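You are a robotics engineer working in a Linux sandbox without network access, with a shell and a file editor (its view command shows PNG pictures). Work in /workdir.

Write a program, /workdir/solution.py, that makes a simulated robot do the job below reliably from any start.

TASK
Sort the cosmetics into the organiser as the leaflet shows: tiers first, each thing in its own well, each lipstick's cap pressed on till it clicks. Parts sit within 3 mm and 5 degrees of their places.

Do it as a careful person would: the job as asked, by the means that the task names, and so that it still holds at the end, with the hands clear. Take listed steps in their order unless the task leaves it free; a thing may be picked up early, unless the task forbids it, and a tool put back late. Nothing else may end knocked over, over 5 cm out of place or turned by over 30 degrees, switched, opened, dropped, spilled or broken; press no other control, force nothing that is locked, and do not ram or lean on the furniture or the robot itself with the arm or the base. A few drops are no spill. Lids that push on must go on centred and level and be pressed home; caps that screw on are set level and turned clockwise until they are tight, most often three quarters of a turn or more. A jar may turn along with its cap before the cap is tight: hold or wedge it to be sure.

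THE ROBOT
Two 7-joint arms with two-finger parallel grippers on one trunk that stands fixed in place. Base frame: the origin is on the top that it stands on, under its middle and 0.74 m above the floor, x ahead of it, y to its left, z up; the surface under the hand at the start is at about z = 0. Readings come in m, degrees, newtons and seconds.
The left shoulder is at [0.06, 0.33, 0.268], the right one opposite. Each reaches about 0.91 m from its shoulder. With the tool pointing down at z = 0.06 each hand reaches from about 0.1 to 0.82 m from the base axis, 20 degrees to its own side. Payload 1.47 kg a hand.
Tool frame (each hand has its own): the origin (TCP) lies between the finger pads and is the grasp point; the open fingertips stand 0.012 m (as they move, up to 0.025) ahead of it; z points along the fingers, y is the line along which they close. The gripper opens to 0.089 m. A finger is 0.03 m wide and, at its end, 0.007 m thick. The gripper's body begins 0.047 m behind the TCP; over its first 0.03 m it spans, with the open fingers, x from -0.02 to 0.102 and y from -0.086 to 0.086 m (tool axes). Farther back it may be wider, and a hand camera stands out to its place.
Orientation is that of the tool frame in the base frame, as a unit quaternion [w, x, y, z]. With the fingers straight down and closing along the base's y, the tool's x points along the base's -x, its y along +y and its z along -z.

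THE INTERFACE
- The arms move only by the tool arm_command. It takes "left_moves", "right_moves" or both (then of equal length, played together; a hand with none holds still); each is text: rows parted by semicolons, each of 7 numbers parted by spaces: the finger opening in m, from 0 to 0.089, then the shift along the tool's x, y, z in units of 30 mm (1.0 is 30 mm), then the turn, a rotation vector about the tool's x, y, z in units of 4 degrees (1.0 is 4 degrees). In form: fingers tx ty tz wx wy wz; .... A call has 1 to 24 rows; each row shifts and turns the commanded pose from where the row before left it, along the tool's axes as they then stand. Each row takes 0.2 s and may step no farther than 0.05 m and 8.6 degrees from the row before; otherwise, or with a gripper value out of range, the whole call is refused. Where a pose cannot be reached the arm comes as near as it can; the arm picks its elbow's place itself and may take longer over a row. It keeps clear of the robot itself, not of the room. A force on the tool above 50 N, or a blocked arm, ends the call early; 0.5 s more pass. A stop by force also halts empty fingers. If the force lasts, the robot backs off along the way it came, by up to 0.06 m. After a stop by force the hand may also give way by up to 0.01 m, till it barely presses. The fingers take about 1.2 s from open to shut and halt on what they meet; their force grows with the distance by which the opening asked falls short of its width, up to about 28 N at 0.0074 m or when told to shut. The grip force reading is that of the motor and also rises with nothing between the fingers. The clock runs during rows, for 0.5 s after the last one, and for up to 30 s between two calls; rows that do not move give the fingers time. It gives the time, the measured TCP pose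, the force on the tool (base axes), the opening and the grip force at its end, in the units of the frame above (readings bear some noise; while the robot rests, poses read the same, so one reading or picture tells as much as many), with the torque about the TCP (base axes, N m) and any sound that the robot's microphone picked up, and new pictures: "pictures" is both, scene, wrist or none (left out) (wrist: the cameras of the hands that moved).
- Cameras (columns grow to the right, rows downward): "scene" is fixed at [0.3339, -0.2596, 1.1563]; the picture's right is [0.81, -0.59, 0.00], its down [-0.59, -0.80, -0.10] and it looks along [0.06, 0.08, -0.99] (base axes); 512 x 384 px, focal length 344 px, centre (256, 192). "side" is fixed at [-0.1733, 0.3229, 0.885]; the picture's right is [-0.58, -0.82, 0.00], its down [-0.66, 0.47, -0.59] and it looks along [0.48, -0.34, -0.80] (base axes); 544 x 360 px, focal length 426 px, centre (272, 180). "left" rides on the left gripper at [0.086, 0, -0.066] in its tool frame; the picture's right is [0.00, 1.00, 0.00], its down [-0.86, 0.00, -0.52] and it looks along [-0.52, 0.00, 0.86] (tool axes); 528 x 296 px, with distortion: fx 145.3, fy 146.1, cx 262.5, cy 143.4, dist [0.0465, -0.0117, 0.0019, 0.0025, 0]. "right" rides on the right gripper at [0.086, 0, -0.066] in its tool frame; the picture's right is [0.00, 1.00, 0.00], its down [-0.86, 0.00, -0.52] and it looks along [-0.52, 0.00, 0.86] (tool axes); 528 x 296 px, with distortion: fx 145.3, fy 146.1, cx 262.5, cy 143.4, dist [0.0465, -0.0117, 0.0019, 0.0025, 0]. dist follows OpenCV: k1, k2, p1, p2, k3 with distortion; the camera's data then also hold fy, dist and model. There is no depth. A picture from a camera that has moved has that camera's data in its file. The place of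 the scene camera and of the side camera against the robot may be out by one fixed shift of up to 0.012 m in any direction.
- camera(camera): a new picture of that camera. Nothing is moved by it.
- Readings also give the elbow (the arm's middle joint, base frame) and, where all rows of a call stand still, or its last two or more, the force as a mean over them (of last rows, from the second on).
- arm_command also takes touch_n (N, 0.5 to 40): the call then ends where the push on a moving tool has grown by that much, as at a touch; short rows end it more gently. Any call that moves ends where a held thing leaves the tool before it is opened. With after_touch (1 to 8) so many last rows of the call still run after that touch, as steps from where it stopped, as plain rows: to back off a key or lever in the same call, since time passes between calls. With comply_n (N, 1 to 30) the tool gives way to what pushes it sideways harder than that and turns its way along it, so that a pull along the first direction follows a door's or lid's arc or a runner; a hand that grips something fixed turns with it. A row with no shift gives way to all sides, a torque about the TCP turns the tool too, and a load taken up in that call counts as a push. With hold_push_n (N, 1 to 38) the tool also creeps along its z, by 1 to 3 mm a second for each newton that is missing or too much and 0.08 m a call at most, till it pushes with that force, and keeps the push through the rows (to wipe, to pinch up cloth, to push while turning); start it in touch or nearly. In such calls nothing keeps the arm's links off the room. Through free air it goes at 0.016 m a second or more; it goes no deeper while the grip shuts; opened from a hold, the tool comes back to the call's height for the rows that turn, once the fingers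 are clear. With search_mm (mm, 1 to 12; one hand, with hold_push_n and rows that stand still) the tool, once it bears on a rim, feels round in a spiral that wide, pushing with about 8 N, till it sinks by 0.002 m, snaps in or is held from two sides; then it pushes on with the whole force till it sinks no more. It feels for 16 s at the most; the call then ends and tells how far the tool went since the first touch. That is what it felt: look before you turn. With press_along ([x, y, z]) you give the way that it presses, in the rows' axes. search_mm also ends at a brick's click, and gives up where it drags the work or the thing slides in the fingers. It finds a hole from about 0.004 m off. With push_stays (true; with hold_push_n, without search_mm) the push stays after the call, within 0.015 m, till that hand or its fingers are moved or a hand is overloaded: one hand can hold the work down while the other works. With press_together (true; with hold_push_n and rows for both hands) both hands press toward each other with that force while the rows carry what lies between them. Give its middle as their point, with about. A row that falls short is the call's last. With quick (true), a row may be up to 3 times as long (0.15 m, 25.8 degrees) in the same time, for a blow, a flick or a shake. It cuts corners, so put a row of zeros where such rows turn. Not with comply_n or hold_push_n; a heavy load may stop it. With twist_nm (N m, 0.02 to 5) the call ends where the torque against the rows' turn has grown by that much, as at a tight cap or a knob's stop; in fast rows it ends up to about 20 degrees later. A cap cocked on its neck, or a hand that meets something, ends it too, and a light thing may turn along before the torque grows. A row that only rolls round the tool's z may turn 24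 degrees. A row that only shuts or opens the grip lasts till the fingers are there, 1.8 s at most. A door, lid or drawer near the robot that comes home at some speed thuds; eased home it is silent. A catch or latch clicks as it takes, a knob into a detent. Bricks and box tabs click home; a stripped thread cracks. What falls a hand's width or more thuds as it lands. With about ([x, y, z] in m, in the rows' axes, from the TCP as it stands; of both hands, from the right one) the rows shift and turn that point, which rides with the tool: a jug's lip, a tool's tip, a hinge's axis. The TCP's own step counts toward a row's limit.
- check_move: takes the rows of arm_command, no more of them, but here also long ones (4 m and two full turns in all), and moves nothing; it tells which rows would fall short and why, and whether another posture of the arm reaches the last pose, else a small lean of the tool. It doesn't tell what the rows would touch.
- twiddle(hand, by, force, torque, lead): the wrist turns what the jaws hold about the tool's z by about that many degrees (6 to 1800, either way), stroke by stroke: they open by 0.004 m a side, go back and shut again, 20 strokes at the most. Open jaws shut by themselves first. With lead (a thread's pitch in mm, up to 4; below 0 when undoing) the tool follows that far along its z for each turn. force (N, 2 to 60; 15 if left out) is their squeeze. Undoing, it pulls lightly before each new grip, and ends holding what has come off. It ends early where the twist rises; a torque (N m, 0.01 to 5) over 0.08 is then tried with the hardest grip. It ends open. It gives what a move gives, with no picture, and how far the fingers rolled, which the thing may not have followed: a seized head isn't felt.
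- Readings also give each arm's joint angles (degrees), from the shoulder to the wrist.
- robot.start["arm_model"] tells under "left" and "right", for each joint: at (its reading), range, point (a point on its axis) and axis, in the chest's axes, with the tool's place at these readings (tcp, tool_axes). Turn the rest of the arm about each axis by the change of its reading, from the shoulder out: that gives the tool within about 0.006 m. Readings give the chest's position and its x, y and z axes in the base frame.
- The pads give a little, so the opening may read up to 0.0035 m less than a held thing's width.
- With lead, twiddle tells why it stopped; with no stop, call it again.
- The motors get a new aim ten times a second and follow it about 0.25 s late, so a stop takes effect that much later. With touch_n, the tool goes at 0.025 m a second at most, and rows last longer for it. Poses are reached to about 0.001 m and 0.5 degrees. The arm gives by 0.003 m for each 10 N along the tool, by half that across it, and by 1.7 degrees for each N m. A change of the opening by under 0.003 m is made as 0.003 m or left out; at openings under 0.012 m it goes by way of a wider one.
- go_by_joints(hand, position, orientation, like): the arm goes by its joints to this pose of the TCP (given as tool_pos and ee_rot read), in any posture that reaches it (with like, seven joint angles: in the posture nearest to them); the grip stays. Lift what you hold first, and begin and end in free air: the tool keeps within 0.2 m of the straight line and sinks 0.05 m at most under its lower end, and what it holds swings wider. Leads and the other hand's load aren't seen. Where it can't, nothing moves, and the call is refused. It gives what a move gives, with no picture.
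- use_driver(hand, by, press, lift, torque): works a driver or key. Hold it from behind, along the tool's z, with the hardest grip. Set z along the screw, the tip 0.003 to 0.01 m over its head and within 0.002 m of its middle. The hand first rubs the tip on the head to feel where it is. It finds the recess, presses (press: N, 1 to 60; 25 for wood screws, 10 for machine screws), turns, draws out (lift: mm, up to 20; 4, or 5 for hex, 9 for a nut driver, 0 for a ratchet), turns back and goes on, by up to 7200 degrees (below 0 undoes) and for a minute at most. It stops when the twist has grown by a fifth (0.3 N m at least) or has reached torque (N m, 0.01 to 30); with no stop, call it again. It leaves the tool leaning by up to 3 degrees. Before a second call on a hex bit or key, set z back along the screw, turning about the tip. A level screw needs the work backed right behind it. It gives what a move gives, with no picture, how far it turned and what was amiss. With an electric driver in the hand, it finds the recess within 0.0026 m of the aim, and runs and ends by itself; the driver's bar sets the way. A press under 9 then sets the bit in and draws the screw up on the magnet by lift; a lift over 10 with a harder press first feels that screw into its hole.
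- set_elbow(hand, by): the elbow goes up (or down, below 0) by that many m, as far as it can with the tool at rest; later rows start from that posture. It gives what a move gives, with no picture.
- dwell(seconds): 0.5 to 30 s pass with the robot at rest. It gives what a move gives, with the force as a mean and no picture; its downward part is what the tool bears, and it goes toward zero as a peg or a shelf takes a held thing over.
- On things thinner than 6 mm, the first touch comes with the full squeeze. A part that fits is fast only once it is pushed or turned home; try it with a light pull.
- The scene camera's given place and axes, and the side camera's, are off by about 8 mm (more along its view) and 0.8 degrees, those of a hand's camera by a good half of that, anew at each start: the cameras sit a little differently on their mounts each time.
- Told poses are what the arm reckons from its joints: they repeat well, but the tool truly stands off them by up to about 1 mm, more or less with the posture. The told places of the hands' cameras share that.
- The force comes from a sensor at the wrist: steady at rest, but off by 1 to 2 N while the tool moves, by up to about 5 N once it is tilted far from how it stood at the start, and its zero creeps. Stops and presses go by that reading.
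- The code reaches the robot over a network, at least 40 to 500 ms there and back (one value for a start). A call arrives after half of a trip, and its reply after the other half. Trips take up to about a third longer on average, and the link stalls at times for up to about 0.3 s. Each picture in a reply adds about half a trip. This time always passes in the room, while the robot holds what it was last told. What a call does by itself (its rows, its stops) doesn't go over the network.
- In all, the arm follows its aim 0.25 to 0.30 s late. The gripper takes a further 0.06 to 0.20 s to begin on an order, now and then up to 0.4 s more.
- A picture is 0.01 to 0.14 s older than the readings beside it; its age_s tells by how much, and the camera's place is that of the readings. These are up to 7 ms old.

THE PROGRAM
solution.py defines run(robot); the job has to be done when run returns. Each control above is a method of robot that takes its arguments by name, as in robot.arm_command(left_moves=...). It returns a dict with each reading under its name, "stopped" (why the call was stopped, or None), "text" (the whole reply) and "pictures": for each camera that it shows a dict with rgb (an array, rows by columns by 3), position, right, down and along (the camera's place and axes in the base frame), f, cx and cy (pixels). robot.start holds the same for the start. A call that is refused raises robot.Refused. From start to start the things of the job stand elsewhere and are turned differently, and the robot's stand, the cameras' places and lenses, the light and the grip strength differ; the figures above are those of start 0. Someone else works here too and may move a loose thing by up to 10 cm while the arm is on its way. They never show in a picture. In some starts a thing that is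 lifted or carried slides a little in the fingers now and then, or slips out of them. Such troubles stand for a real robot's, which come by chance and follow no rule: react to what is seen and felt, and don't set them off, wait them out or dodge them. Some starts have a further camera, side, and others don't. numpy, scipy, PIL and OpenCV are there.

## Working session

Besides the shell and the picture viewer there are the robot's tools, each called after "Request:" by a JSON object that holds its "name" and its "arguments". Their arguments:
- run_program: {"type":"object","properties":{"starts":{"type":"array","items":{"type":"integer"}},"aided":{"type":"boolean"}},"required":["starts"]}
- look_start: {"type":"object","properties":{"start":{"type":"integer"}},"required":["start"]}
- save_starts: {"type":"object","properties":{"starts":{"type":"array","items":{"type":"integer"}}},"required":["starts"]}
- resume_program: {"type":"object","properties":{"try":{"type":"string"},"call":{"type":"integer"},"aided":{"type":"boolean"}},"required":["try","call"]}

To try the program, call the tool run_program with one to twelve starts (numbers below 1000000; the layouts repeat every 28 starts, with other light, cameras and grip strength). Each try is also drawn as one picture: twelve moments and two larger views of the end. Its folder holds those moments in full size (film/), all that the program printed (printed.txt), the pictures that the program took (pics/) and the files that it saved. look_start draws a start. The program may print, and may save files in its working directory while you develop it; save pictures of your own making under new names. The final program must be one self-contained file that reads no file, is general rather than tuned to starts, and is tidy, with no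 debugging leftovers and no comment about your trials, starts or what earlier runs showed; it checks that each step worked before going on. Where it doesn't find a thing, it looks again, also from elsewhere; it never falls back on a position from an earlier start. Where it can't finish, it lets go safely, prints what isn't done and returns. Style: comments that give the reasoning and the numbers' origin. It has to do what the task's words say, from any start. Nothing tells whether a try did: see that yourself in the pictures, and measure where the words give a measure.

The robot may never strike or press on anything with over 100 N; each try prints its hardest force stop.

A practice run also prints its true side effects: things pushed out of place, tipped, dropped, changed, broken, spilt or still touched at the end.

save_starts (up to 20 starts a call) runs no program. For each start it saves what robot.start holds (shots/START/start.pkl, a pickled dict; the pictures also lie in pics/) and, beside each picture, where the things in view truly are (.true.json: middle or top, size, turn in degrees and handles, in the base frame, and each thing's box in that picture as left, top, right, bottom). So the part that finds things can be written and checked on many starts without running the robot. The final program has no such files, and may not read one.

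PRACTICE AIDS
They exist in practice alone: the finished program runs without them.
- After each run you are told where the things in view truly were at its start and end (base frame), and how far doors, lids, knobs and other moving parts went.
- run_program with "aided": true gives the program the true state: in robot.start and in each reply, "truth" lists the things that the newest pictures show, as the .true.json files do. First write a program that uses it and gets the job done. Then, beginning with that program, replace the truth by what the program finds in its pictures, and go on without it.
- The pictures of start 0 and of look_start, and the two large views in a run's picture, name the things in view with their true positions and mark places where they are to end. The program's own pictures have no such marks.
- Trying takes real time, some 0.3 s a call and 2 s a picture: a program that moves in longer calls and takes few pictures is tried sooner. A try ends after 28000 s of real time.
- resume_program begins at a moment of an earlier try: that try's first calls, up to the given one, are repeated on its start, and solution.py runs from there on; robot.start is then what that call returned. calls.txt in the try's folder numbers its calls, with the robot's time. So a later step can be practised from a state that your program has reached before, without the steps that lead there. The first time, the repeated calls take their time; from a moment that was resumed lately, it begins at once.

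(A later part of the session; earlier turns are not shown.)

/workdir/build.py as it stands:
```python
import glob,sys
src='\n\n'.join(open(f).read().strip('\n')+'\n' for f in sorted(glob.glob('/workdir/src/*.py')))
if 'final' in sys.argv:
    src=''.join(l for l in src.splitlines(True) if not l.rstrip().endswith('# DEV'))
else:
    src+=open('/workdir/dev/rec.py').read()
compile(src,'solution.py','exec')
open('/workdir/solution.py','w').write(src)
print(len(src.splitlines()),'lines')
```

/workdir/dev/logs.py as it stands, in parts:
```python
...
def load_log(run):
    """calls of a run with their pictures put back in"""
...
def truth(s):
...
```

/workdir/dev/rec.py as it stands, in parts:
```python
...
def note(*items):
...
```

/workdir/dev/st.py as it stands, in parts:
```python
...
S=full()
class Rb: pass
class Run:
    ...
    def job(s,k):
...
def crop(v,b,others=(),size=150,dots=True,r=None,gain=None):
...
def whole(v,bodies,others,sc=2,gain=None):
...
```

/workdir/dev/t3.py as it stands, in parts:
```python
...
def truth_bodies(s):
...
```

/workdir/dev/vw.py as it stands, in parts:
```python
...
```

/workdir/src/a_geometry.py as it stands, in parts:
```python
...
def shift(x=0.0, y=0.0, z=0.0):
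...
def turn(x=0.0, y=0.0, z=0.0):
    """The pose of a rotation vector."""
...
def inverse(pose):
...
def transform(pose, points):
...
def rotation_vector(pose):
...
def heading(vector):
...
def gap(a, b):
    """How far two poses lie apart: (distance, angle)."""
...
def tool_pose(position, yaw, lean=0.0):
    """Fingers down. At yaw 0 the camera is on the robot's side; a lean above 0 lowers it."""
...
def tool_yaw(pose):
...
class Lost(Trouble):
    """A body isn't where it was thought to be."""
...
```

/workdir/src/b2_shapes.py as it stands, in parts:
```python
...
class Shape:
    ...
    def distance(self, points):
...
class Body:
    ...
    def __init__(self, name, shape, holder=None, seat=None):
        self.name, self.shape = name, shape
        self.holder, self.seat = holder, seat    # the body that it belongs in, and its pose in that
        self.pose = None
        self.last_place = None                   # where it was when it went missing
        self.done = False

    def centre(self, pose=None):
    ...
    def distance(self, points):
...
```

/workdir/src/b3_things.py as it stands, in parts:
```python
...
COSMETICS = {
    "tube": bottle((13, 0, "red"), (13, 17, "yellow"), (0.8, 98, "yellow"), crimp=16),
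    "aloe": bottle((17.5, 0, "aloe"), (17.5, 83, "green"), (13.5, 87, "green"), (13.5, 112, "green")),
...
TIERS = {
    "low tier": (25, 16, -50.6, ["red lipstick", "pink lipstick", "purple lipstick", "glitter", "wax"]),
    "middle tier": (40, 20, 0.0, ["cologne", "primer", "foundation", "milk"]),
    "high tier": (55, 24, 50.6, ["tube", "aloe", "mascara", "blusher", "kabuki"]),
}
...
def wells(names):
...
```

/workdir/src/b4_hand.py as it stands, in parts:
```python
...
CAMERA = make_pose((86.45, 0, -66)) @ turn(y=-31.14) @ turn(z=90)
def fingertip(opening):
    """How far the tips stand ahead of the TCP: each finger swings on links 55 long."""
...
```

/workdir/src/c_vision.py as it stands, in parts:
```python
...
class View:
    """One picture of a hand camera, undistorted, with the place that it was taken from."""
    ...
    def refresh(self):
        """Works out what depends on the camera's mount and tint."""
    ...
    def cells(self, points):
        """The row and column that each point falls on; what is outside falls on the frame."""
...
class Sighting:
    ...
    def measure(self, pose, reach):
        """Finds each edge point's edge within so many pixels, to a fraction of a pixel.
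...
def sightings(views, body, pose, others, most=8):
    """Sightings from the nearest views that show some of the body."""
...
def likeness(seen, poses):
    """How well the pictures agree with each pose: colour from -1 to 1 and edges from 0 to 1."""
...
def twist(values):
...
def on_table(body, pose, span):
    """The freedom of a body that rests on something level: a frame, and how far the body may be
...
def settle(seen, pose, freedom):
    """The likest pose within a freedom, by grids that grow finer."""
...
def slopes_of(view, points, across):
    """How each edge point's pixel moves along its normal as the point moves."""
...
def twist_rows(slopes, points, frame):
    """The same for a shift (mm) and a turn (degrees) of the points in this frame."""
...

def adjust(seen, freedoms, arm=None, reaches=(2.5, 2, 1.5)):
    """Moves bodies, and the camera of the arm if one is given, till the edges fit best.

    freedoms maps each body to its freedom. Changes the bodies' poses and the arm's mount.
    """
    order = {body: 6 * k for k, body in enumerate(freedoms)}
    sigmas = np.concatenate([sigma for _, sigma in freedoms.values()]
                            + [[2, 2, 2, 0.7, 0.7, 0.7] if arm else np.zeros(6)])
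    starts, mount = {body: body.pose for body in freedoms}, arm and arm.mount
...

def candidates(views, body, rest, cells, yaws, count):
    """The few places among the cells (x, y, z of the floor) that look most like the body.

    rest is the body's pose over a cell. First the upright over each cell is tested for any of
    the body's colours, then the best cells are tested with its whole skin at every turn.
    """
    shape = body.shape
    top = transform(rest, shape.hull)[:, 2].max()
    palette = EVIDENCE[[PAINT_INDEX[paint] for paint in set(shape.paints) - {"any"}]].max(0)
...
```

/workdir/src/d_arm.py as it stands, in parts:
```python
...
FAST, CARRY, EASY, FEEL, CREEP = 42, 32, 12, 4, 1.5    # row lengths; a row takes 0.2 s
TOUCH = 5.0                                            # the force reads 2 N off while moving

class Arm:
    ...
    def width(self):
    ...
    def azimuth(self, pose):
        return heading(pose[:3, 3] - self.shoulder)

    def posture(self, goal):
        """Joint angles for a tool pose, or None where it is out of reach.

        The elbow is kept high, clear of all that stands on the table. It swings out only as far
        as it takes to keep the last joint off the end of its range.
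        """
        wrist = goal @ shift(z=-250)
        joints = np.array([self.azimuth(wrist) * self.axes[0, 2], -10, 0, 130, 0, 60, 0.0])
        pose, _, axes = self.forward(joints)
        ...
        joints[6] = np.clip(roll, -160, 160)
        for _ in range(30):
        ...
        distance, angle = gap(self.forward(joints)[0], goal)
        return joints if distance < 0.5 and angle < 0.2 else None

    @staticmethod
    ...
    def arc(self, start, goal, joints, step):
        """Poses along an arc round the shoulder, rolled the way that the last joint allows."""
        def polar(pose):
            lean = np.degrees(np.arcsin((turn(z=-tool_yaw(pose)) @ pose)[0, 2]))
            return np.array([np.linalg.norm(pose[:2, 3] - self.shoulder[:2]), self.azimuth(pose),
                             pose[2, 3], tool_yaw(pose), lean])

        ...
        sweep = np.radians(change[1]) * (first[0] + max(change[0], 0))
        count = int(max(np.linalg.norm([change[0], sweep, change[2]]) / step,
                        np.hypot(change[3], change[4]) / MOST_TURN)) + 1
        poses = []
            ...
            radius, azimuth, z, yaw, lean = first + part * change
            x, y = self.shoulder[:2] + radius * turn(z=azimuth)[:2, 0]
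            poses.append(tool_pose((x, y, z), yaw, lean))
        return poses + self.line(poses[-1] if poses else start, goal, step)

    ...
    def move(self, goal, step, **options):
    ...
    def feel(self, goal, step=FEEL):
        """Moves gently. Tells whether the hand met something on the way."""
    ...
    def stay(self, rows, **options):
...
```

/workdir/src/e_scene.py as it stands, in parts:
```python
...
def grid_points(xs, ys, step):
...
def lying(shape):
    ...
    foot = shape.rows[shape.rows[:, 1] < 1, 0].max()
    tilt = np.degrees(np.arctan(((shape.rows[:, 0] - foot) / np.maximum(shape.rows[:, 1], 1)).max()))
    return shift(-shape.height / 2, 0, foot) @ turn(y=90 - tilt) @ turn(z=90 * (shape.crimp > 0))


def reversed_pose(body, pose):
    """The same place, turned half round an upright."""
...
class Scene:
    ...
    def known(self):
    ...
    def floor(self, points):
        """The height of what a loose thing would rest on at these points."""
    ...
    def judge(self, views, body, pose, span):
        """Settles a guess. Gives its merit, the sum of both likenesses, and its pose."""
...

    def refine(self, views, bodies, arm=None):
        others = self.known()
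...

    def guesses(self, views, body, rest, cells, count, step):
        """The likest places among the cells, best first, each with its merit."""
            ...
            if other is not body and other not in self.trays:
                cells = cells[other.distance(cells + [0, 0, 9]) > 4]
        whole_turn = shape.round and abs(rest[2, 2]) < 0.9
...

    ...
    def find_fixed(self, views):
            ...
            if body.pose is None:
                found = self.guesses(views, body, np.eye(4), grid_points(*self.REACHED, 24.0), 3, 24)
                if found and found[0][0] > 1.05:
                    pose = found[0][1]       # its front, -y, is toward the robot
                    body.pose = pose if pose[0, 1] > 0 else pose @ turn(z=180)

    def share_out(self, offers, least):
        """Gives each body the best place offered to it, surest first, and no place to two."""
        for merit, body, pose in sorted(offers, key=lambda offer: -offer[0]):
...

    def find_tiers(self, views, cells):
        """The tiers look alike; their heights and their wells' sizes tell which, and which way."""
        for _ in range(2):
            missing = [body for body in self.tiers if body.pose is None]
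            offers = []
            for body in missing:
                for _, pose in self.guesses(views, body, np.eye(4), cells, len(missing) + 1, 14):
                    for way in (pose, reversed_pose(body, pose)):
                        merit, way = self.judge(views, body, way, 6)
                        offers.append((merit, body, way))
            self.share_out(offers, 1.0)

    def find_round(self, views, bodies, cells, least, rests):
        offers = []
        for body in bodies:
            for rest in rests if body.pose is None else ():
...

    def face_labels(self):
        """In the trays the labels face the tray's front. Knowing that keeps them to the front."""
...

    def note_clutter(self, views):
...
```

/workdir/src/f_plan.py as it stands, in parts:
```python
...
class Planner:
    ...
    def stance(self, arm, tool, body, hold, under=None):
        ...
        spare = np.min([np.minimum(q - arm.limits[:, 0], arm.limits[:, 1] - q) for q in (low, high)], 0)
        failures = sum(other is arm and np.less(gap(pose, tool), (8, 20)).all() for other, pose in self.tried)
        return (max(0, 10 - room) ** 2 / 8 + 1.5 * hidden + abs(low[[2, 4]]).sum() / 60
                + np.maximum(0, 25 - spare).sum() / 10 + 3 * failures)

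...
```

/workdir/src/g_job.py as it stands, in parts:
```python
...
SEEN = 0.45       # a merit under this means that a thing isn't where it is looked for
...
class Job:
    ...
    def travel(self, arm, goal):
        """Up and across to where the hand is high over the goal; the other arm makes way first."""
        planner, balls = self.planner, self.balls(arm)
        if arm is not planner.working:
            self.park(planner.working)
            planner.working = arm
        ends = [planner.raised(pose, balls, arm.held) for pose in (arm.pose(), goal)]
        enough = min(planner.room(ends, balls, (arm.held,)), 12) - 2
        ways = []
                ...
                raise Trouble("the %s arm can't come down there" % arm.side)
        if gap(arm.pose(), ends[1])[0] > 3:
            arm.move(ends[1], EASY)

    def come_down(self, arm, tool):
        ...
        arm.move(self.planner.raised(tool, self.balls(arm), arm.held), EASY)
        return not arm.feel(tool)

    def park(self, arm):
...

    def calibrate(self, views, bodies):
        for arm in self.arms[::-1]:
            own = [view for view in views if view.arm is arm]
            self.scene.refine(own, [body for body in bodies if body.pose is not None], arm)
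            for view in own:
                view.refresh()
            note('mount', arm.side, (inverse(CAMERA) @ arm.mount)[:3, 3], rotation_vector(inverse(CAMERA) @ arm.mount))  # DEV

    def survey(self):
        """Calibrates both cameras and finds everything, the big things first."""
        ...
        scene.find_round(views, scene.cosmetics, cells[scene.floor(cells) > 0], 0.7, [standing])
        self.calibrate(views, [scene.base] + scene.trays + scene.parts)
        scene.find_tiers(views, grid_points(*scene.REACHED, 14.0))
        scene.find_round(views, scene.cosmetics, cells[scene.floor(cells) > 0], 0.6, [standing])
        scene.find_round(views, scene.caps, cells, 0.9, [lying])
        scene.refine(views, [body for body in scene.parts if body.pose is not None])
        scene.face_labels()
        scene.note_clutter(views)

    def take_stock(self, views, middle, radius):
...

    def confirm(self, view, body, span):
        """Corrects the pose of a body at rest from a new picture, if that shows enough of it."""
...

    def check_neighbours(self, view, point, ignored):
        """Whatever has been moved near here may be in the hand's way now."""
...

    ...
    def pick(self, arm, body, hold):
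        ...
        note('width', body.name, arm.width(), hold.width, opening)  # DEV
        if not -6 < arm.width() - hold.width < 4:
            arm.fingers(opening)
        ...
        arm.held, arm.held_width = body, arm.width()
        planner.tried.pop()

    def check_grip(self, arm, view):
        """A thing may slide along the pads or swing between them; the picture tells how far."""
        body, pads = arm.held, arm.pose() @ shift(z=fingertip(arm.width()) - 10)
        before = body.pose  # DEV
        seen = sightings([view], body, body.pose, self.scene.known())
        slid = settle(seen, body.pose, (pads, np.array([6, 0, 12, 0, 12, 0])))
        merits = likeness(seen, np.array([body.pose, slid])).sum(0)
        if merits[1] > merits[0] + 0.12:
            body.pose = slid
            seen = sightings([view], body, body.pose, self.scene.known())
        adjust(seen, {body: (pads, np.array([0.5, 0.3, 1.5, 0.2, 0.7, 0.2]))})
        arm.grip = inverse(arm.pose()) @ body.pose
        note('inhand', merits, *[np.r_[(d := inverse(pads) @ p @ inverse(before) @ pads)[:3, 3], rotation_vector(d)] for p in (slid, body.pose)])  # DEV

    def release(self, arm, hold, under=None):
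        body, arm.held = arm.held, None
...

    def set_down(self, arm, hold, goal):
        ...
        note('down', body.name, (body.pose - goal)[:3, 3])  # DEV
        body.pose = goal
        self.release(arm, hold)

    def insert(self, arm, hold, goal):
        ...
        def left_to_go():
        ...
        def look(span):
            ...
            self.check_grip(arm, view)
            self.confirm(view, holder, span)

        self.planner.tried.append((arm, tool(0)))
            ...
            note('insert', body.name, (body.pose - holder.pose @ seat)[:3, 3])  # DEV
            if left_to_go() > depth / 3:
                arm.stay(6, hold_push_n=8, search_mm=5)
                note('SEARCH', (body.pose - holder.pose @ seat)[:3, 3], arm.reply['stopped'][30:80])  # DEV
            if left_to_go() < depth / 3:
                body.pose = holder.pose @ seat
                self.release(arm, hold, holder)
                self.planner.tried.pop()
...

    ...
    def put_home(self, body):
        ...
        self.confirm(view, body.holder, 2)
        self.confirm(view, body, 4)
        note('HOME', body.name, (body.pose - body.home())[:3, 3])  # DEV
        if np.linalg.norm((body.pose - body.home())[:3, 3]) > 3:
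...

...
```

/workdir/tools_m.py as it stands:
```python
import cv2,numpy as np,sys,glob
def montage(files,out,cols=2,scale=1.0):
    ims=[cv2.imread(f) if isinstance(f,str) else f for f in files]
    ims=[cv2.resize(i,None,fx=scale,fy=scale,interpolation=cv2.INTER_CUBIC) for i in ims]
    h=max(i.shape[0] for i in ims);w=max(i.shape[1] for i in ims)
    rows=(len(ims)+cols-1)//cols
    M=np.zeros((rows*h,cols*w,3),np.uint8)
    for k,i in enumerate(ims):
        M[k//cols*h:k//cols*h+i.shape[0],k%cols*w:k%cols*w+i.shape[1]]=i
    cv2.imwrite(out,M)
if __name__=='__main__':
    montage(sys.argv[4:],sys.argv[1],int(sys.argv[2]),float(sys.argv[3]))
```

View /workdir/tmp/a.png

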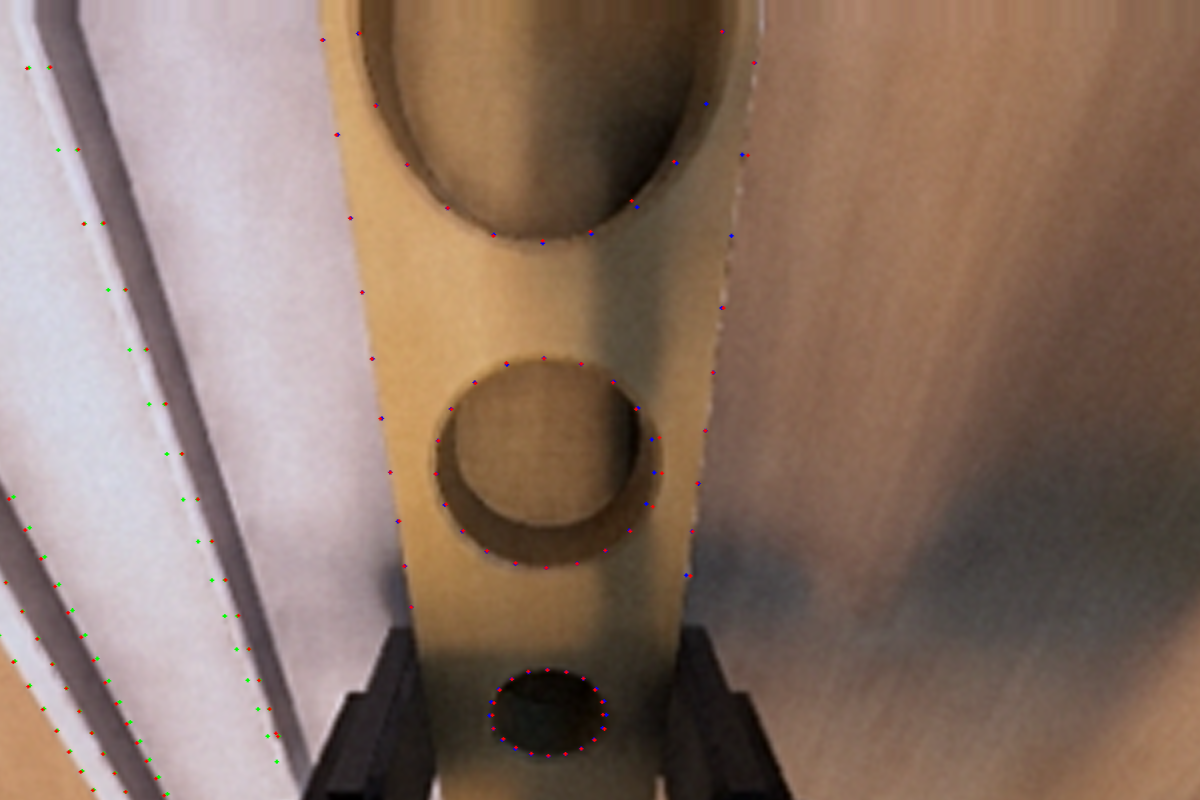

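```bash
cd /workdir && cat > tmp/ed.py <<'E'
def edit(path, *pairs):
    p='/workdir/src/'+path;s=open(p).read()
    for a,b in zip(pairs[::2],pairs[1::2]):
        assert s.count(a)==1,(path,s.count(a),a[:70])
        s=s.replace(a,b)
    open(p,'w').write(s)
def between(path,start,end,new):
    p='/workdir/src/'+path;s=open(p).read()
    assert s.count(start)==1,(path,start)
    i=s.index(start);j=s.index(end,i+1) if end else len(s)
    open(p,'w').write(s[:i]+new+s[j:])
E
cd tmp && python3 - <<'E'
from ed import *
between('c_vision.py','def adjust(','def candidates(','''def adjust(seen, freedoms, calibrate=False):
    """Moves bodies till their edges fit best. freedoms maps each body to its freedom.

    The cameras move on their mounts as well: freely and for good in a calibration, otherwise a
    little and for this fit alone, so that far and slanting edges count for no more than is due.
    """
    arms = list(dict.fromkeys(sighting.view.arm for sighting in seen))
    order = {thing: 6 * k + np.arange(6) for k, thing in enumerate([*freedoms, *arms])}
    play = np.repeat([3, 1] if calibrate else [0.3, 0.15], 3)
    sigmas = np.concatenate([sigma for _, sigma in freedoms.values()] + [play] * len(arms))
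    starts, mounts = {body: body.pose for body in freedoms}, {arm: arm.mount for arm in arms}

    def aim(values):
        for arm in arms:
            arm.mount = mounts[arm] @ twist((values * sigmas)[order[arm]])
        for sighting in seen:
            sighting.view.aim()

    values = np.zeros(len(sigmas))
    for number, reach in enumerate((2.5, 2, 1.5)):
        edges = [sighting.measure(sighting.body.pose, reach) for sighting in seen]
        for tolerance in (4, 1.5, 0.6) if number == 0 else (0.5, 0.35):
            normal, pull = np.eye(len(sigmas)), -values
            for sighting, (local, found, across, weights) in zip(seen, edges):
                view, body = sighting.view, sighting.body
                points = transform(body.pose, local)
                slopes, pixels = slopes_of(view, points, across)
                misses = ((found - pixels) * across).sum(1)
                weights = weights / (1 + (misses / tolerance) ** 2)
                columns = np.r_[order[body], order[view.arm]]
                rows = np.c_[twist_rows(slopes, points, freedoms[body][0]),
                             -twist_rows(slopes, points, view.camera)] * sigmas[columns]
                # Neighbouring points err together, so each counts as if 0.7 pixels out.
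                normal[np.ix_(columns, columns)] += rows.T * weights @ rows / 0.7 ** 2
                pull[columns] += rows.T * weights @ misses / 0.7 ** 2
            values = values + np.linalg.solve(normal, pull)
            for body, (frame, _) in freedoms.items():
                body.pose = frame @ twist((values * sigmas)[order[body]]) @ inverse(frame) @ starts[body]
            aim(values)
    if not calibrate:
        aim(0 * values)


''')
between('e_scene.py','    def refine(','    def guesses(','''    def refine(self, views, bodies, calibrate=False):
        """Fits bodies at rest to the nearest views of each camera."""
        bodies, others = [body for body in bodies if body.pose is not None], self.known()
        cameras = [[view for view in views if view.arm.side == side] for side in ("left", "right")]
        adjust([seen for body in bodies for own in cameras
                for seen in sightings(own, body, body.pose, others)],
               {body: on_table(body, body.pose, 4) for body in bodies}, calibrate)
        for body in bodies:
            body.doubt = 0.6

''')
edit('e_scene.py','''                    for way in (pose, reversed_pose(body, pose)):
                        merit, way = self.judge(views, body, way, 6)
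                        offers.append((merit, body, way))
''','''                    offers += [(merit, body, way) for merit, way in self.ways(views, body, pose)]
''','''    def find_tiers(self''','''    def ways(self, views, body, pose):
        """A tier looks much the same turned round, or a well further along."""
        found = [self.judge(views, body, way, 6) for way in (pose, reversed_pose(body, pose))]
        pitch = np.diff([x for x, _ in wells(TIERS[body.name][3])])[0]
        return found + [self.judge(views, body, way @ shift(x=x), 6) for merit, way in found
                        for x in (-pitch, pitch) if merit > 0.8]

    def find_tiers(self''',
'''    tilt = np.degrees(np.arctan(((shape.rows[:, 0] - foot) / np.maximum(shape.rows[:, 1], 1)).max()))
''','''    tilt = np.degrees(np.arctan(((shape.rows[:, 0] - foot) / np.maximum(shape.rows[:, 1], 1)).max()))
    if shape.crimp:       # a tube tips toward its thin end
        foot, tilt = foot + 1.5, -4
''')
edit('b2_shapes.py','''        self.last_place = None ''','''        self.doubt = 4.0                         # how far the pose may be out
        self.last_place = None ''')
edit('b3_things.py','(13, 17, "yellow"), (0.8, 98','(13, 22, "yellow"), (0.8, 98','(55, 24, 50.6','(55, 21, 50.6')
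edit('d_arm.py','''        return joints if distance < 0.5 and angle < 0.2 else None
''','''        bent = joints[3] > 50 and joints[5] > 15      # a straight elbow or wrist loses its way
        return joints if distance < 0.5 and angle < 0.2 and bent else None
''','''        return heading(pose[:3, 3] - self.shoulder)
''','''        return heading((pose @ WRIST)[:3, 3] - self.shoulder)
''','''        wrist = goal @ shift(z=-250)
        joints = np.array([self.azimuth(wrist) *''','''        joints = np.array([self.azimuth(goal) *''',
'''TOUCH = 5.0 ''','''WRIST = shift(z=-250)
TOUCH = 5.0 ''',
'''"""Poses along an arc round the shoulder, rolled the way that the last joint allows."""''',
'''"""Poses that swing the wrist round the shoulder, rolled as the last joint allows."""''',
'''            return np.array([np.linalg.norm(pose[:2, 3] - self.shoulder[:2]), self.azimuth(pose),
                             pose[2, 3], tool_yaw(pose), lean])''','''            return np.array([np.linalg.norm((pose @ WRIST)[:2, 3] - self.shoulder[:2]),
                             self.azimuth(pose), pose[2, 3], tool_yaw(pose), lean])''',
'''        count = int(max(np.linalg.norm([change[0], sweep, change[2]]) / step,
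''','''        swing = 250 * np.radians(abs(change[4]) + abs(change[3]) * max(
            abs(np.sin(np.radians([first[4], first[4] + change[4]])))))
        count = int(max((np.linalg.norm([change[0], sweep, change[2]]) + swing) / step,
''','''            x, y = self.shoulder[:2] + radius * turn(z=azimuth)[:2, 0]
            poses.append(tool_pose((x, y, z), yaw, lean))''','''            pose = tool_pose((0, 0, z), yaw, lean)
            x, y = self.shoulder[:2] + radius * turn(z=azimuth)[:2, 0] - (pose @ WRIST)[:2, 3]
            poses.append(shift(x, y) @ pose)''')
edit('f_plan.py','''        failures = sum(''','''        stretch = np.maximum(0, [75, 35] - np.minimum(low, high)[[3, 5]]).sum()
        failures = sum(''','''+ np.maximum(0, 25 - spare).sum() / 10 + 3 * failures)''','''+ np.maximum(0, 25 - spare).sum() / 10 + stretch / 5 + 3 * failures)''')
between('g_job.py','    def calibrate(','    def survey(','''    def calibrate(self, views, bodies):
        for _ in range(2):
            self.scene.refine(views, bodies, calibrate=True)
            for view in views:
                view.refresh()
        [note('mount', arm.side, (inverse(CAMERA) @ arm.mount)[:3, 3], rotation_vector(inverse(CAMERA) @ arm.mount)) for arm in self.arms]  # DEV

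''')
edit('g_job.py','''        scene.refine(views, [body for body in scene.parts if body.pose is not None])
        scene.face_labels()
        scene.note_clutter(views)
''','''        self.calibrate(views, [scene.base] + scene.trays + scene.parts)
        scene.face_labels()
        scene.note_clutter(views)
''','''                else:
                    body.pose = pose
        missing''','''                else:
                    body.pose = pose
                    scene.refine(views, [body])
        missing''',
'''        """Up and across to where the hand is high over the goal; the other arm makes way first."""
        planner, balls = self.planner, self.balls(arm)
        if arm is not planner.working:
            self.park(planner.working)
            planner.working = arm
''','''        """Up and across to where the hand is high over the goal; the other arm makes way first."""
        planner, balls = self.planner, self.balls(arm)
        if arm is not planner.working:
            self.park(planner.working)
            planner.working = arm
        planner.tried += [(arm, goal)] * 3       # this stays on the list if the arm doesn't get there
''','''        if gap(arm.pose(), ends[1])[0] > 3:
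            arm.move(ends[1], EASY)
''','''        del planner.tried[-3:]
        if gap(arm.pose(), ends[1])[0] > 3:
            arm.move(ends[1], EASY)
''','''        return not arm.feel(tool)
''','''        return not arm.feel(tool) or gap(arm.pose(), tool)[0] < 4.5
''')
between('g_job.py','    def confirm(','    def check_neighbours(','''    def confirm(self, view, body, span, held=None):
        """Corrects the pose of a body at rest from a new picture, if that shows enough of it.

        What the hand holds is fitted along with it, so that the camera's own error drops out.
        """
        scene = self.scene
        seen, freedoms = sightings([view], body, body.pose, scene.known()), {}
        before = body.pose  # DEV
        merit = stayed = 0  # DEV
        if seen and len(seen[0].points) >= (15 if body.shape.round else 70):
            stayed = likeness(seen, body.pose[None]).sum()
            merit, pose = scene.judge([view], body, body.pose, span)
            if merit < (SEEN if body.shape.round else SEEN + 0.35):
                note('confirm', body.name, stayed, merit)  # DEV
                raise Lost("the %s isn't where it was" % body.name, body)
            if body.doubt > 1.5 or merit > stayed + 0.3:
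                body.pose, body.doubt = pose, 3.0
                seen = sightings([view], body, body.pose, scene.known())
            freedoms[body] = on_table(body, body.pose, body.doubt)
            body.doubt = min(body.doubt, 1.0)
        if held:
            freedoms[held] = self.pads(view.arm), np.array([0.7, 0.1, 0.4, 0.1, 0.4, 0.1])
            grip = view.arm.grip  # DEV
        seen = [seen for body in freedoms for seen in sightings([view], body, body.pose, scene.known())]
        if seen:
            adjust(seen, freedoms)
        if held:
            view.arm.grip = inverse(view.arm.pose()) @ held.pose
            note(' held', held.name, likeness([s for s in seen if s.body is held], held.pose[None]).sum(), (view.arm.grip - grip)[:3, 3], gap(grip, view.arm.grip)[1])  # DEV
        note('confirm', body.name, stayed, merit, (body.pose - before)[:2, 3], gap(before, body.pose)[1])  # DEV

    @staticmethod
    def pads(arm):
        return arm.pose() @ shift(z=fingertip(arm.width()) - 10)

''')
between('g_job.py','    def check_grip(','    def release(','''    def check_grip(self, arm, view):
        """A thing may slide along the pads or swing between them; the picture tells how far."""
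        body, pads = arm.held, self.pads(arm)
        before = body.pose  # DEV
        seen = sightings([view], body, body.pose, self.scene.known())
        slid = settle(seen, body.pose, (pads, np.array([0, 0, 12, 0, 12, 0])))
        merits = likeness(seen, np.array([body.pose, slid])).sum(0)
        note('inhand', merits, *[np.r_[(d := inverse(pads) @ p @ inverse(before) @ pads)[:3, 3], rotation_vector(d)][[2, 4]] for p in (slid,)])  # DEV
        if merits[1] > merits[0] + 0.45:
            body.pose = slid
            arm.grip = inverse(arm.pose()) @ body.pose

''')
edit('g_job.py','''        planner.tried.pop()

    def check_grip''','''        planner.tried.pop()
        self.check_grip(arm, arm.look())

    def check_grip''',
'''            self.confirm(view, holder, span)
''','''            self.confirm(view, holder, span, body)
''','''        body.pose = goal
        self.release(arm, hold)
''','''        body.pose, body.doubt = goal, 3.0
        self.release(arm, hold)
''','''            if left_to_go() > depth / 3:
                arm.stay(6, hold_push_n=8, search_mm=5)
                note('SEARCH', (body.pose - holder.pose @ seat)[:3, 3], arm.reply['stopped'][30:80])  # DEV
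''','''            if left_to_go() > depth / 3:      # it may only have grazed the rim
                arm.stay(8, hold_push_n=8)
                note('PUSH', (body.pose - holder.pose @ seat)[:3, 3])  # DEV
                if left_to_go() < depth - 4:
                    arm.stay(20, hold_push_n=8)
                else:
                    arm.stay(6, hold_push_n=8, search_mm=5)
                note('SEARCH', (body.pose - holder.pose @ seat)[:3, 3], str(arm.reply['stopped'])[30:60])  # DEV
''','''                body.pose = holder.pose @ seat
''','''                body.pose, body.doubt = holder.pose @ seat, 0.7
''','''        if not -6 < arm.width() - hold.width < 4:''','''        if not -7 < arm.width() - hold.width < 4:''',
'''        self.confirm(view, body, 4)
        note('HOME\'''','''        self.confirm(view, body, 6)
        note('HOME\'''')
E
cd .. && python3 build.py && cat > dev/sv.py <<'E'
# offline survey on a logged run (views taken from the log): sv.py RUN...
from st import *
from t3 import truth_bodies
import time
for run in sys.argv[1:]:
    s=int(run.split('start')[1]);log=load_log(run);rb=Rb();rb.start=log[0][2];job=S.Job(rb);sc=job.scene
    V=[]
    for k,(n,kw,r) in enumerate(log):
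        if k and isinstance(r,dict) and r['pictures'] and len(V)<(20 if run<'015' else 20):
            a=[a for a in job.arms if a.side in r['pictures']][0];a.reply=r;V.append(S.View(a))
    job.sweep=lambda:list(V);job.park=lambda a:None
    S.note=lambda *a:None
    t=time.time();job.survey();T=truth_bodies(s)
    E={b.name:(b.pose[:2,3]-min(T[b.name if b.name in T else 'lipstick'],key=lambda P:np.linalg.norm(P[:2,3]-b.pose[:2,3]))[:2,3]) for b in sc.tiers+sc.cosmetics if b.pose is not None and (b.name in T or 'lips' in b.name and len(T.get('lipstick',[]))==3)}
    print(run,len(V),'t%.0f'%(time.time()-t),'missing',[b.name for b in sc.parts if b.pose is None],'rms %.2f'%np.sqrt(np.mean(np.square(list(E.values())))),[(n,e.round(1).tolist()) for n,e in E.items() if abs(e).max()>1.1],flush=True)
E
cd dev; export OMP_NUM_THREADS=1; (python3 sv.py 016_start0 013_start2 013_start4 013_start5 & python3 sv.py 016_start1 013_start6 013_start8 013_start11; wait) 2>&1 | tail -20
```

```text
1984 lines
016_start0 20 t83 missing ['high tier'] rms 0.45 []
Traceback (most recent call last):
  File "/workdir/dev/sv.py", line 10, in <module>
    a=[a for a in job.arms if a.side in r['pictures']][0];a.reply=r;V.append(S.View(a))
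      ~~~~~~~~~~~~~~~~~~~~~~~~~~~~~~~~~~~~~~~~~~~~~~~~^^^
IndexError: list index out of range
016_start1 20 t84 missing ['red lipstick'] rms 0.37 []
Traceback (most recent call last):
  File "/workdir/dev/sv.py", line 10, in <module>
    a=[a for a in job.arms if a.side in r['pictures']][0];a.reply=r;V.append(S.View(a))
      ~~~~~~~~~~~~~~~~~~~~~~~~~~~~~~~~~~~~~~~~~~~~~~~~^^^
IndexError: list index out of range
```

```bash
cd /workdir/dev; export OMP_NUM_THREADS=1; python3 - <<'E'
s=open('sv.py').read()
s=s.replace("if k and isinstance(r,dict) and r['pictures'] and","if k and isinstance(r,dict) and ({'left','right'}&set(r['pictures'])) and")
s=s.replace("    E={","    pickle.dump(dict(pose={b.name:b.pose for b in sc.known()},arms={a.side:(a.mount,a.tint) for a in job.arms}),open('../tmp/sv_%s.pkl'%run,'wb'))\n    E={")
s=s.replace("S.note=lambda *a:None","M={};S.note=lambda *a:M.update({a[1]:a[2]}) if a[0]=='found' else None")
s=s.replace(",flush=True",",'low',[(n,round(float(m),2)) for n,m in sorted(M.items(),key=lambda x:x[1])[:3]],flush=True")
open('sv.py','w').write(s)
E
(python3 sv.py 016_start0 013_start2 013_start4 013_start5 & python3 sv.py 016_start1 013_start6 013_start8 013_start11; wait) 2>&1 | tail -20
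cat > q12.py <<'E'
from st import *
from t3 import truth_bodies
def load(run):
    log=load_log(run);rb=Rb();rb.start=log[0][2];job=S.Job(rb);sc=job.scene;st=pickle.load(open('../tmp/sv_%s.pkl'%run,'rb'))
    sc.by={b.name:b for b in [sc.leaflet,sc.base]+sc.trays+sc.parts}
    for n,b in sc.by.items(): b.pose=st['pose'].get(n)
    for a in job.arms: a.mount,a.tint=st['arms'][a.side];a.doubt=3
    V=[]
    for k,(n,kw,r) in enumerate(log):
        if k and isinstance(r,dict) and ({'left','right'}&set(r['pictures'])) and len(V)<20:
            a=[a for a in job.arms if a.side in r['pictures']][0];a.reply=r;V.append(S.View(a))
    return job,sc,V
if __name__=='__main__':
  ims=[]
  for run,n,P in (('016_start0','high tier',S.shift(425,-587,0)@S.turn(z=163)),('016_start1','red lipstick',S.shift(322,375,3))):
    job,sc,V=load(run);b=sc.by[n]
    for Q in (P,P@S.turn(z=180)):
        m,p=sc.judge(V,b,Q,5);print(n,m,p[:3,3],S.likeness(S.sightings(V,b,p,sc.known()),p[None]).ravel())
    print([(round(float(m),2),p[:2,3]) for m,p in sc.guesses(V,b,np.eye(4),S.grid_points(*sc.REACHED,5. if b.shape.round else 14.),4,14)])
    b.pose=P
    for x in S.sightings(V,b,b.pose,sc.known())[:6]: ims.append(crop(x.view,b,sc.known(),200,dots=b.shape.round==0))
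  montage(ims,'../tmp/a.png',6)
E
python3 q12.py
```

```text
016_start1 20 t83 missing ['red lipstick'] rms 0.37 [] low [('cologne', 0.86), ('purple lipstick', 0.88), ('mascara', 0.99)]
016_start0 20 t83 missing ['high tier'] rms 0.45 [] low [('red lipstick', 0.85), ('cologne', 0.87), ('kabuki', 0.88)]
013_start2 20 t75 missing ['mascara', 'tube', 'blusher', 'aloe', 'milk', 'foundation'] rms 1.02 [('low tier', [2.0, -0.0]), ('middle tier', [2.2, -0.5]), ('high tier', [2.4, -1.2])] low [('cologne', 0.78), ('kabuki', 0.87), ('purple lipstick', 0.95)]
013_start6 20 t77 missing [] rms 0.34 [] low [('red lipstick', 0.85), ('kabuki', 0.91), ('cologne', 0.93)]
013_start4 20 t71 missing [] rms 0.46 [('tube', [1.2, 0.5])] low [('kabuki', 0.85), ('cologne', 0.88), ('red lipstick', 0.92)]
013_start8 20 t71 missing [] rms 0.40 [] low [('cologne', 0.82), ('red lipstick', 0.82), ('mascara', 0.92)]
013_start11 20 t56 missing [] rms 0.59 [('red lipstick', [-1.4, 0.1])] low [('red lipstick', 0.71), ('cologne', 0.91), ('tube', 0.92)]
013_start5 20 t61 missing [] rms 0.43 [('glitter', [-0.5, -1.2])] low [('red lipstick', 0.85), ('cologne', 0.94), ('purple lipstick', 0.95)]
high tier 1.1968417537097946 [ 424.24 -587.45    0.  ] [0.34 0.85]
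high tier 1.040294922320645 [ 425. -587.    0.] [0.35 0.7 ]
[(1.19, array([ 424.84, -587.45])), (0.76, array([ 472.24, -602.42])), (0.59, array([ 323.79, -417.79])), (0.57, array([ 358.09, -426.16]))]
red lipstick 0.879165464449022 [322.   374.09   3.  ] [0.12 0.76]
red lipstick 0.8902704035063754 [322.   374.24   3.  ] [0.13 0.76]
[(0.69, array([469.67, 154.42])), (0.46, array([471.58, 153.67])), (0.28, array([419.55, 481.24])), (0.0, array([471.64, 154.14]))]
```

View /workdir/tmp/a.png

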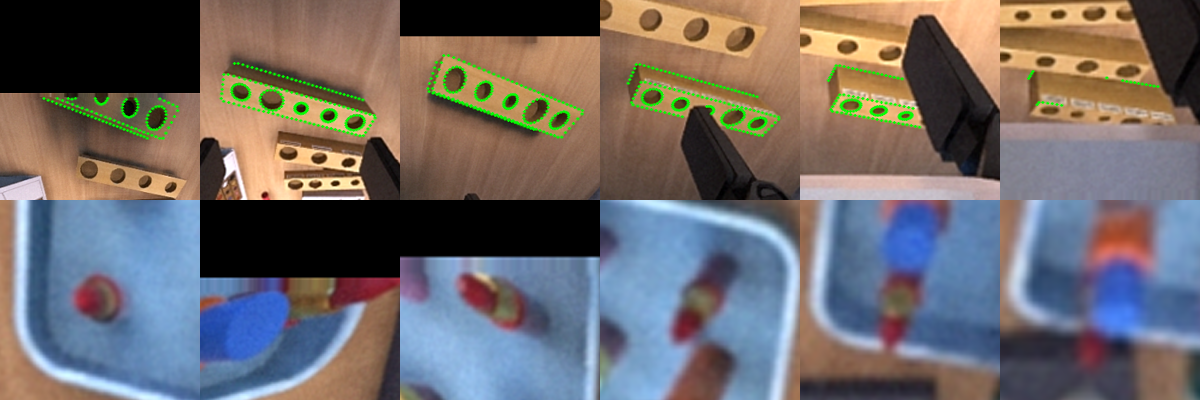

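```bash
cd /workdir/dev; export OMP_NUM_THREADS=1; cat > q13.py <<'E'
from q12 import *
job,sc,V=load('016_start1');b=sc.by['red lipstick'];cells=S.grid_points(*sc.REACHED,5.);cells=cells[sc.floor(cells)>0]
print([(round(float(m),2),p[:2,3].round()) for m,p in sc.guesses(V,b,np.eye(4),cells,12,5)])
c=np.array([[320,375,3.],[325,375,3]]);print(S.candidates(V,b,np.eye(4),c,[0],3), [(o.name,o.distance(c+[0,0,9])) for o in sc.known() if o.distance(c+[0,0,9]).min()<20])
job,sc,V=load('016_start0');b=sc.by['high tier']
print([p[:2,3] for p in S.candidates(V,b,np.eye(4),S.grid_points(*sc.REACHED,14.),np.arange(0,180,15),6)])
print([(round(float(m),2),p[:2,3].round()) for m,p in sc.guesses(V,b,np.eye(4),S.grid_points(*sc.REACHED,14.),2,14)])
job,sc,V=load('013_start2');print([(n,b.pose is not None and b.pose[:2,3]) for n,b in list(sc.by.items())[:4]],[(a.side,(S.inverse(S.CAMERA)@a.mount)[:3,3]) for a in job.arms])
b=sc.by['dark tray'];print([(round(float(m),2),p[:2,3].round(),S.likeness(S.sightings(V,b,p,sc.known()),p[None]).ravel()) for m,p in sc.guesses(V,b,np.eye(4),S.grid_points(*sc.REACHED,24.),6,24)])
montage([cv2.resize(whole(v,sc.known()[1:2]+sc.trays+sc.tiers,sc.known(),1),None,fx=.8,fy=.8) for v in V[:18:2]],'../tmp/a.png',3)
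E
python3 q13.py
```

```text
[(0.87, array([322., 374.])), (0.75, array([466., 152.])), (0.7, array([469., 149.])), (0.67, array([475., 153.])), (0.4, array([474., 158.])), (0.36, array([478., 156.])), (0.09, array([480., 192.])), (-0.03, array([489., 205.])), (-0.07, array([495., 156.])), (-0.09, array([503., 165.])), (-0.09, array([486., 166.])), (-0.15, array([512., 196.]))]
[array([[  1.,   0.,   0., 325.],
       [  0.,   1.,   0., 375.],
       [  0.,   0.,   1.,   3.],
       [  0.,   0.,   0.,   1.]])] [('blue tray', array([9., 9.]))]
[array([ 356., -450.]), array([ 342., -366.]), array([ 328., -422.]), array([ 384., -422.]), array([ 300., -366.]), array([ 426., -590.])]
[(0.59, array([ 324., -418.])), (0.57, array([ 358., -426.]))]
[('leaflet', array([ 704.6, -380. ])), ('base', array([ 329.26, -258.85])), ('blue tray', array([234.1 ,  70.13])), ('dark tray', array([316.07, 611.72]))] [('right', array([ 4.24,  0.52, -0.52])), ('left', array([-2.72,  4.4 ,  2.98]))]
[(1.2, array([551.,  62.]), array([0.51, 0.69])), (1.2, array([318., 607.]), array([0.61, 0.59])), (0.56, array([320., 490.]), array([0.23, 0.33])), (0.47, array([556., 181.]), array([0.3 , 0.18])), (0.46, array([603., -32.]), array([0.18, 0.27])), (0.29, array([388., 599.]), array([0.13, 0.16]))]
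```

View /workdir/tmp/a.png

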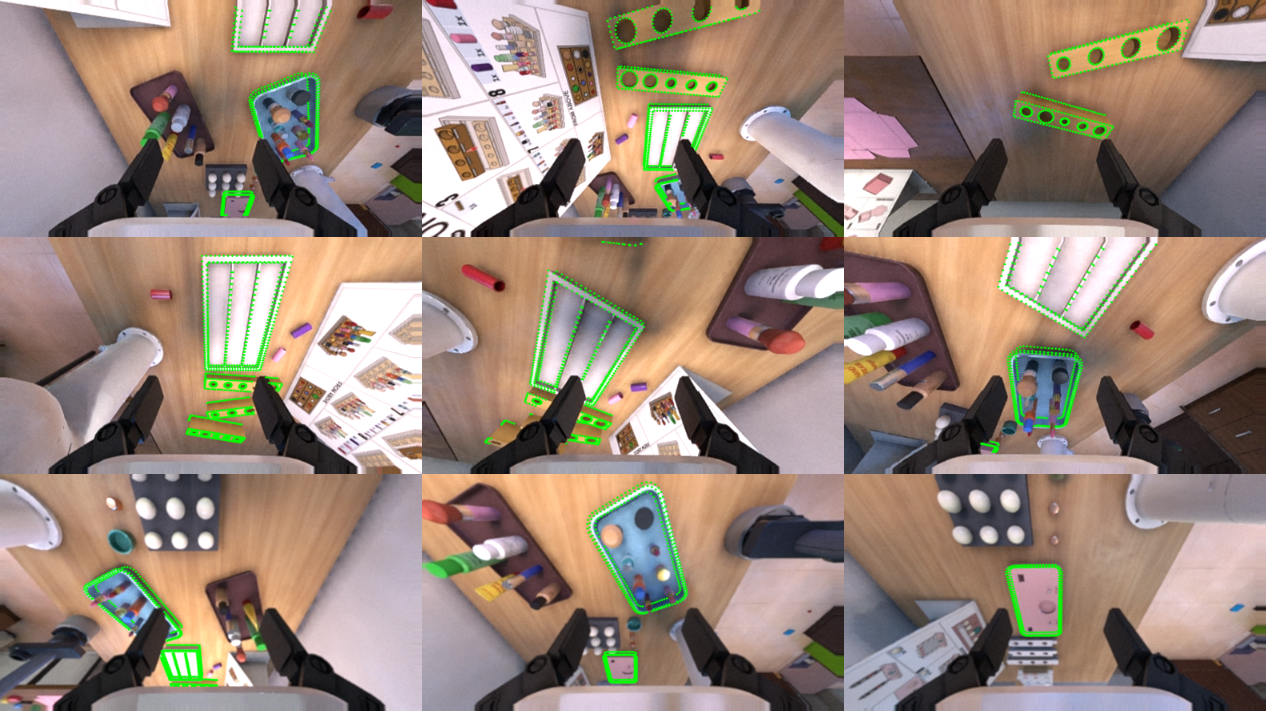

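```bash
cd /workdir/tmp && python3 - <<'E'
from ed import *
between('e_scene.py','    def find_tiers(','    def face_labels(','''    def find_tiers(self, views, cells):
        """The tiers look alike; their heights and their wells' sizes tell which, and which way."""
        for count, least in ((4, 1.3), (10, 1.0), (10, 1.0)):
            self.share_out([(merit, body, way) for body in self.tiers if body.pose is None
                            for first, pose in self.guesses(views, body, np.eye(4), cells, count, 14)[:4]
                            if first > 0.5 for merit, way in self.ways(views, body, pose)], least)

    def find_round(self, views, bodies, cells, least, rests):
        """A doubtful find is taken only after a wider search, with the sure ones out of the way."""
        for count, margin in ((4, 0.25), (14, 0)):
            self.share_out([(merit, body, pose) for body in bodies if body.pose is None for rest in rests
                            for merit, pose in self.guesses(views, body, rest(body.shape), cells, count, 5)],
                           least + margin)

''')
edit('e_scene.py','''                cells = cells[other.distance(cells + [0, 0, 9]) > 4]''','''                cells = cells[other.distance(cells + [0, 0, 9]) > (6 if shape.round else 15)]''',
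'''                found = self.guesses(views, body, np.eye(4), grid_points(*self.REACHED, 24.0), 3, 24)
''','''                cells = grid_points(*self.REACHED, 24.0)
                if self.base.pose is not None:       # the trays are at hand, unlike other work
                    cells = cells[np.linalg.norm(cells - self.base.centre(), axis=1) < 620]
                found = self.guesses(views, body, np.eye(4), cells, 5, 24)
''','''found[0][0] > 1.05''','''found[0][0] > 1.0''')
E
cd ../dev; export OMP_NUM_THREADS=1; python3 - <<'E'
from logs import *
from t3 import truth_bodies
import glob
for s in range(28):
    T=truth(s)
    if T:
        print(s,end=':')
        n={t['name']:t['centre'] for t in T}
        print([int(n[k][1]*1000) if k in n else None for k in ('low tier','high tier','hair wax pot','foundation bottle')],end=' ')
E
(python3 sv.py 016_start0 013_start2 013_start14 013_start21 & python3 sv.py 016_start1 013_start23 013_start11; wait) 2>&1 | tail -20
```

```text
0:[-354, -587, 52, 239] 1:[-259, -426, 204, 345] 2:[-459, -729, -29, 142] 3:[-366, -566, 48, 294] 4:[-478, -685, -23, 142] 5:[-202, -412, 229, 392] 6:[-363, -586, 86, 248] 7:[-197, -418, 231, 424] 8:[-352, -566, 56, 283] 9:[-263, -440, 156, 388] 10:[-251, -445, 145, 350] 11:[-302, -521, 128, 296] 12:[-238, -542, 146, 380] 13:[-448, -660, -53, 146] 14:[-148, -354, 303, 449] 15:[-452, -687, -26, 142] 16:[-352, -531, 64, 246] 17:[-297, -500, 101, 334] 18:[-452, -601, -35, 149] 19:[-254, -448, 201, 330] 20:[-262, -454, 161, 399] 21:[-393, -614, 21, 226] 22:[-442, -713, -34, 186] 23:[-540, -720, -107, 83] 24:[-204, -398, 212, 437] 25:[-341, -518, 73, 287] 26:[-335, -576, 44, 246] 27:[-288, -513, 100, 330] 016_start1 20 t73 missing [] rms 0.35 [] low [('red lipstick', 0.87), ('cologne', 0.94), ('purple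 lipstick', 0.96)]
016_start0 20 t79 missing [] rms 0.44 [] low [('cologne', 0.87), ('kabuki', 0.88), ('red lipstick', 0.95)]
013_start2 20 t92 missing [] rms 1.00 [('low tier', [2.0, -0.1]), ('middle tier', [2.1, -0.4]), ('high tier', [2.5, -0.7]), ('tube', [-0.4, 1.3]), ('blusher', [0.9, 1.4]), ('aloe', [-0.0, 1.3]), ('milk', [0.8, 1.3]), ('foundation', [-0.3, 1.1]), ('glitter', [-0.4, 1.1]), ('pink lipstick', [-0.0, -1.1])] low [('cologne', 0.76), ('kabuki', 0.87), ('purple lipstick', 0.94)]
013_start23 20 t103 missing [] rms 0.49 [] low [('purple lipstick', 0.81), ('foundation', 0.88), ('red lipstick', 0.9)]
013_start14 20 t72 missing [] rms 0.55 [('red lipstick', [-0.1, 1.1])] low [('cologne', 0.96), ('red lipstick', 0.97), ('purple lipstick', 1.01)]
013_start11 20 t80 missing [] rms 0.59 [('red lipstick', [-1.4, 0.1])] low [('red lipstick', 0.95), ('pink lipstick', 0.96), ('purple lipstick', 0.96)]
013_start21 20 t91 missing [] rms 0.42 [] low [('kabuki', 0.75), ('cologne', 0.77), ('red lipstick', 0.91)]
```

```bash
cd /workdir && python3 build.py
```

```text
1982 lines
```

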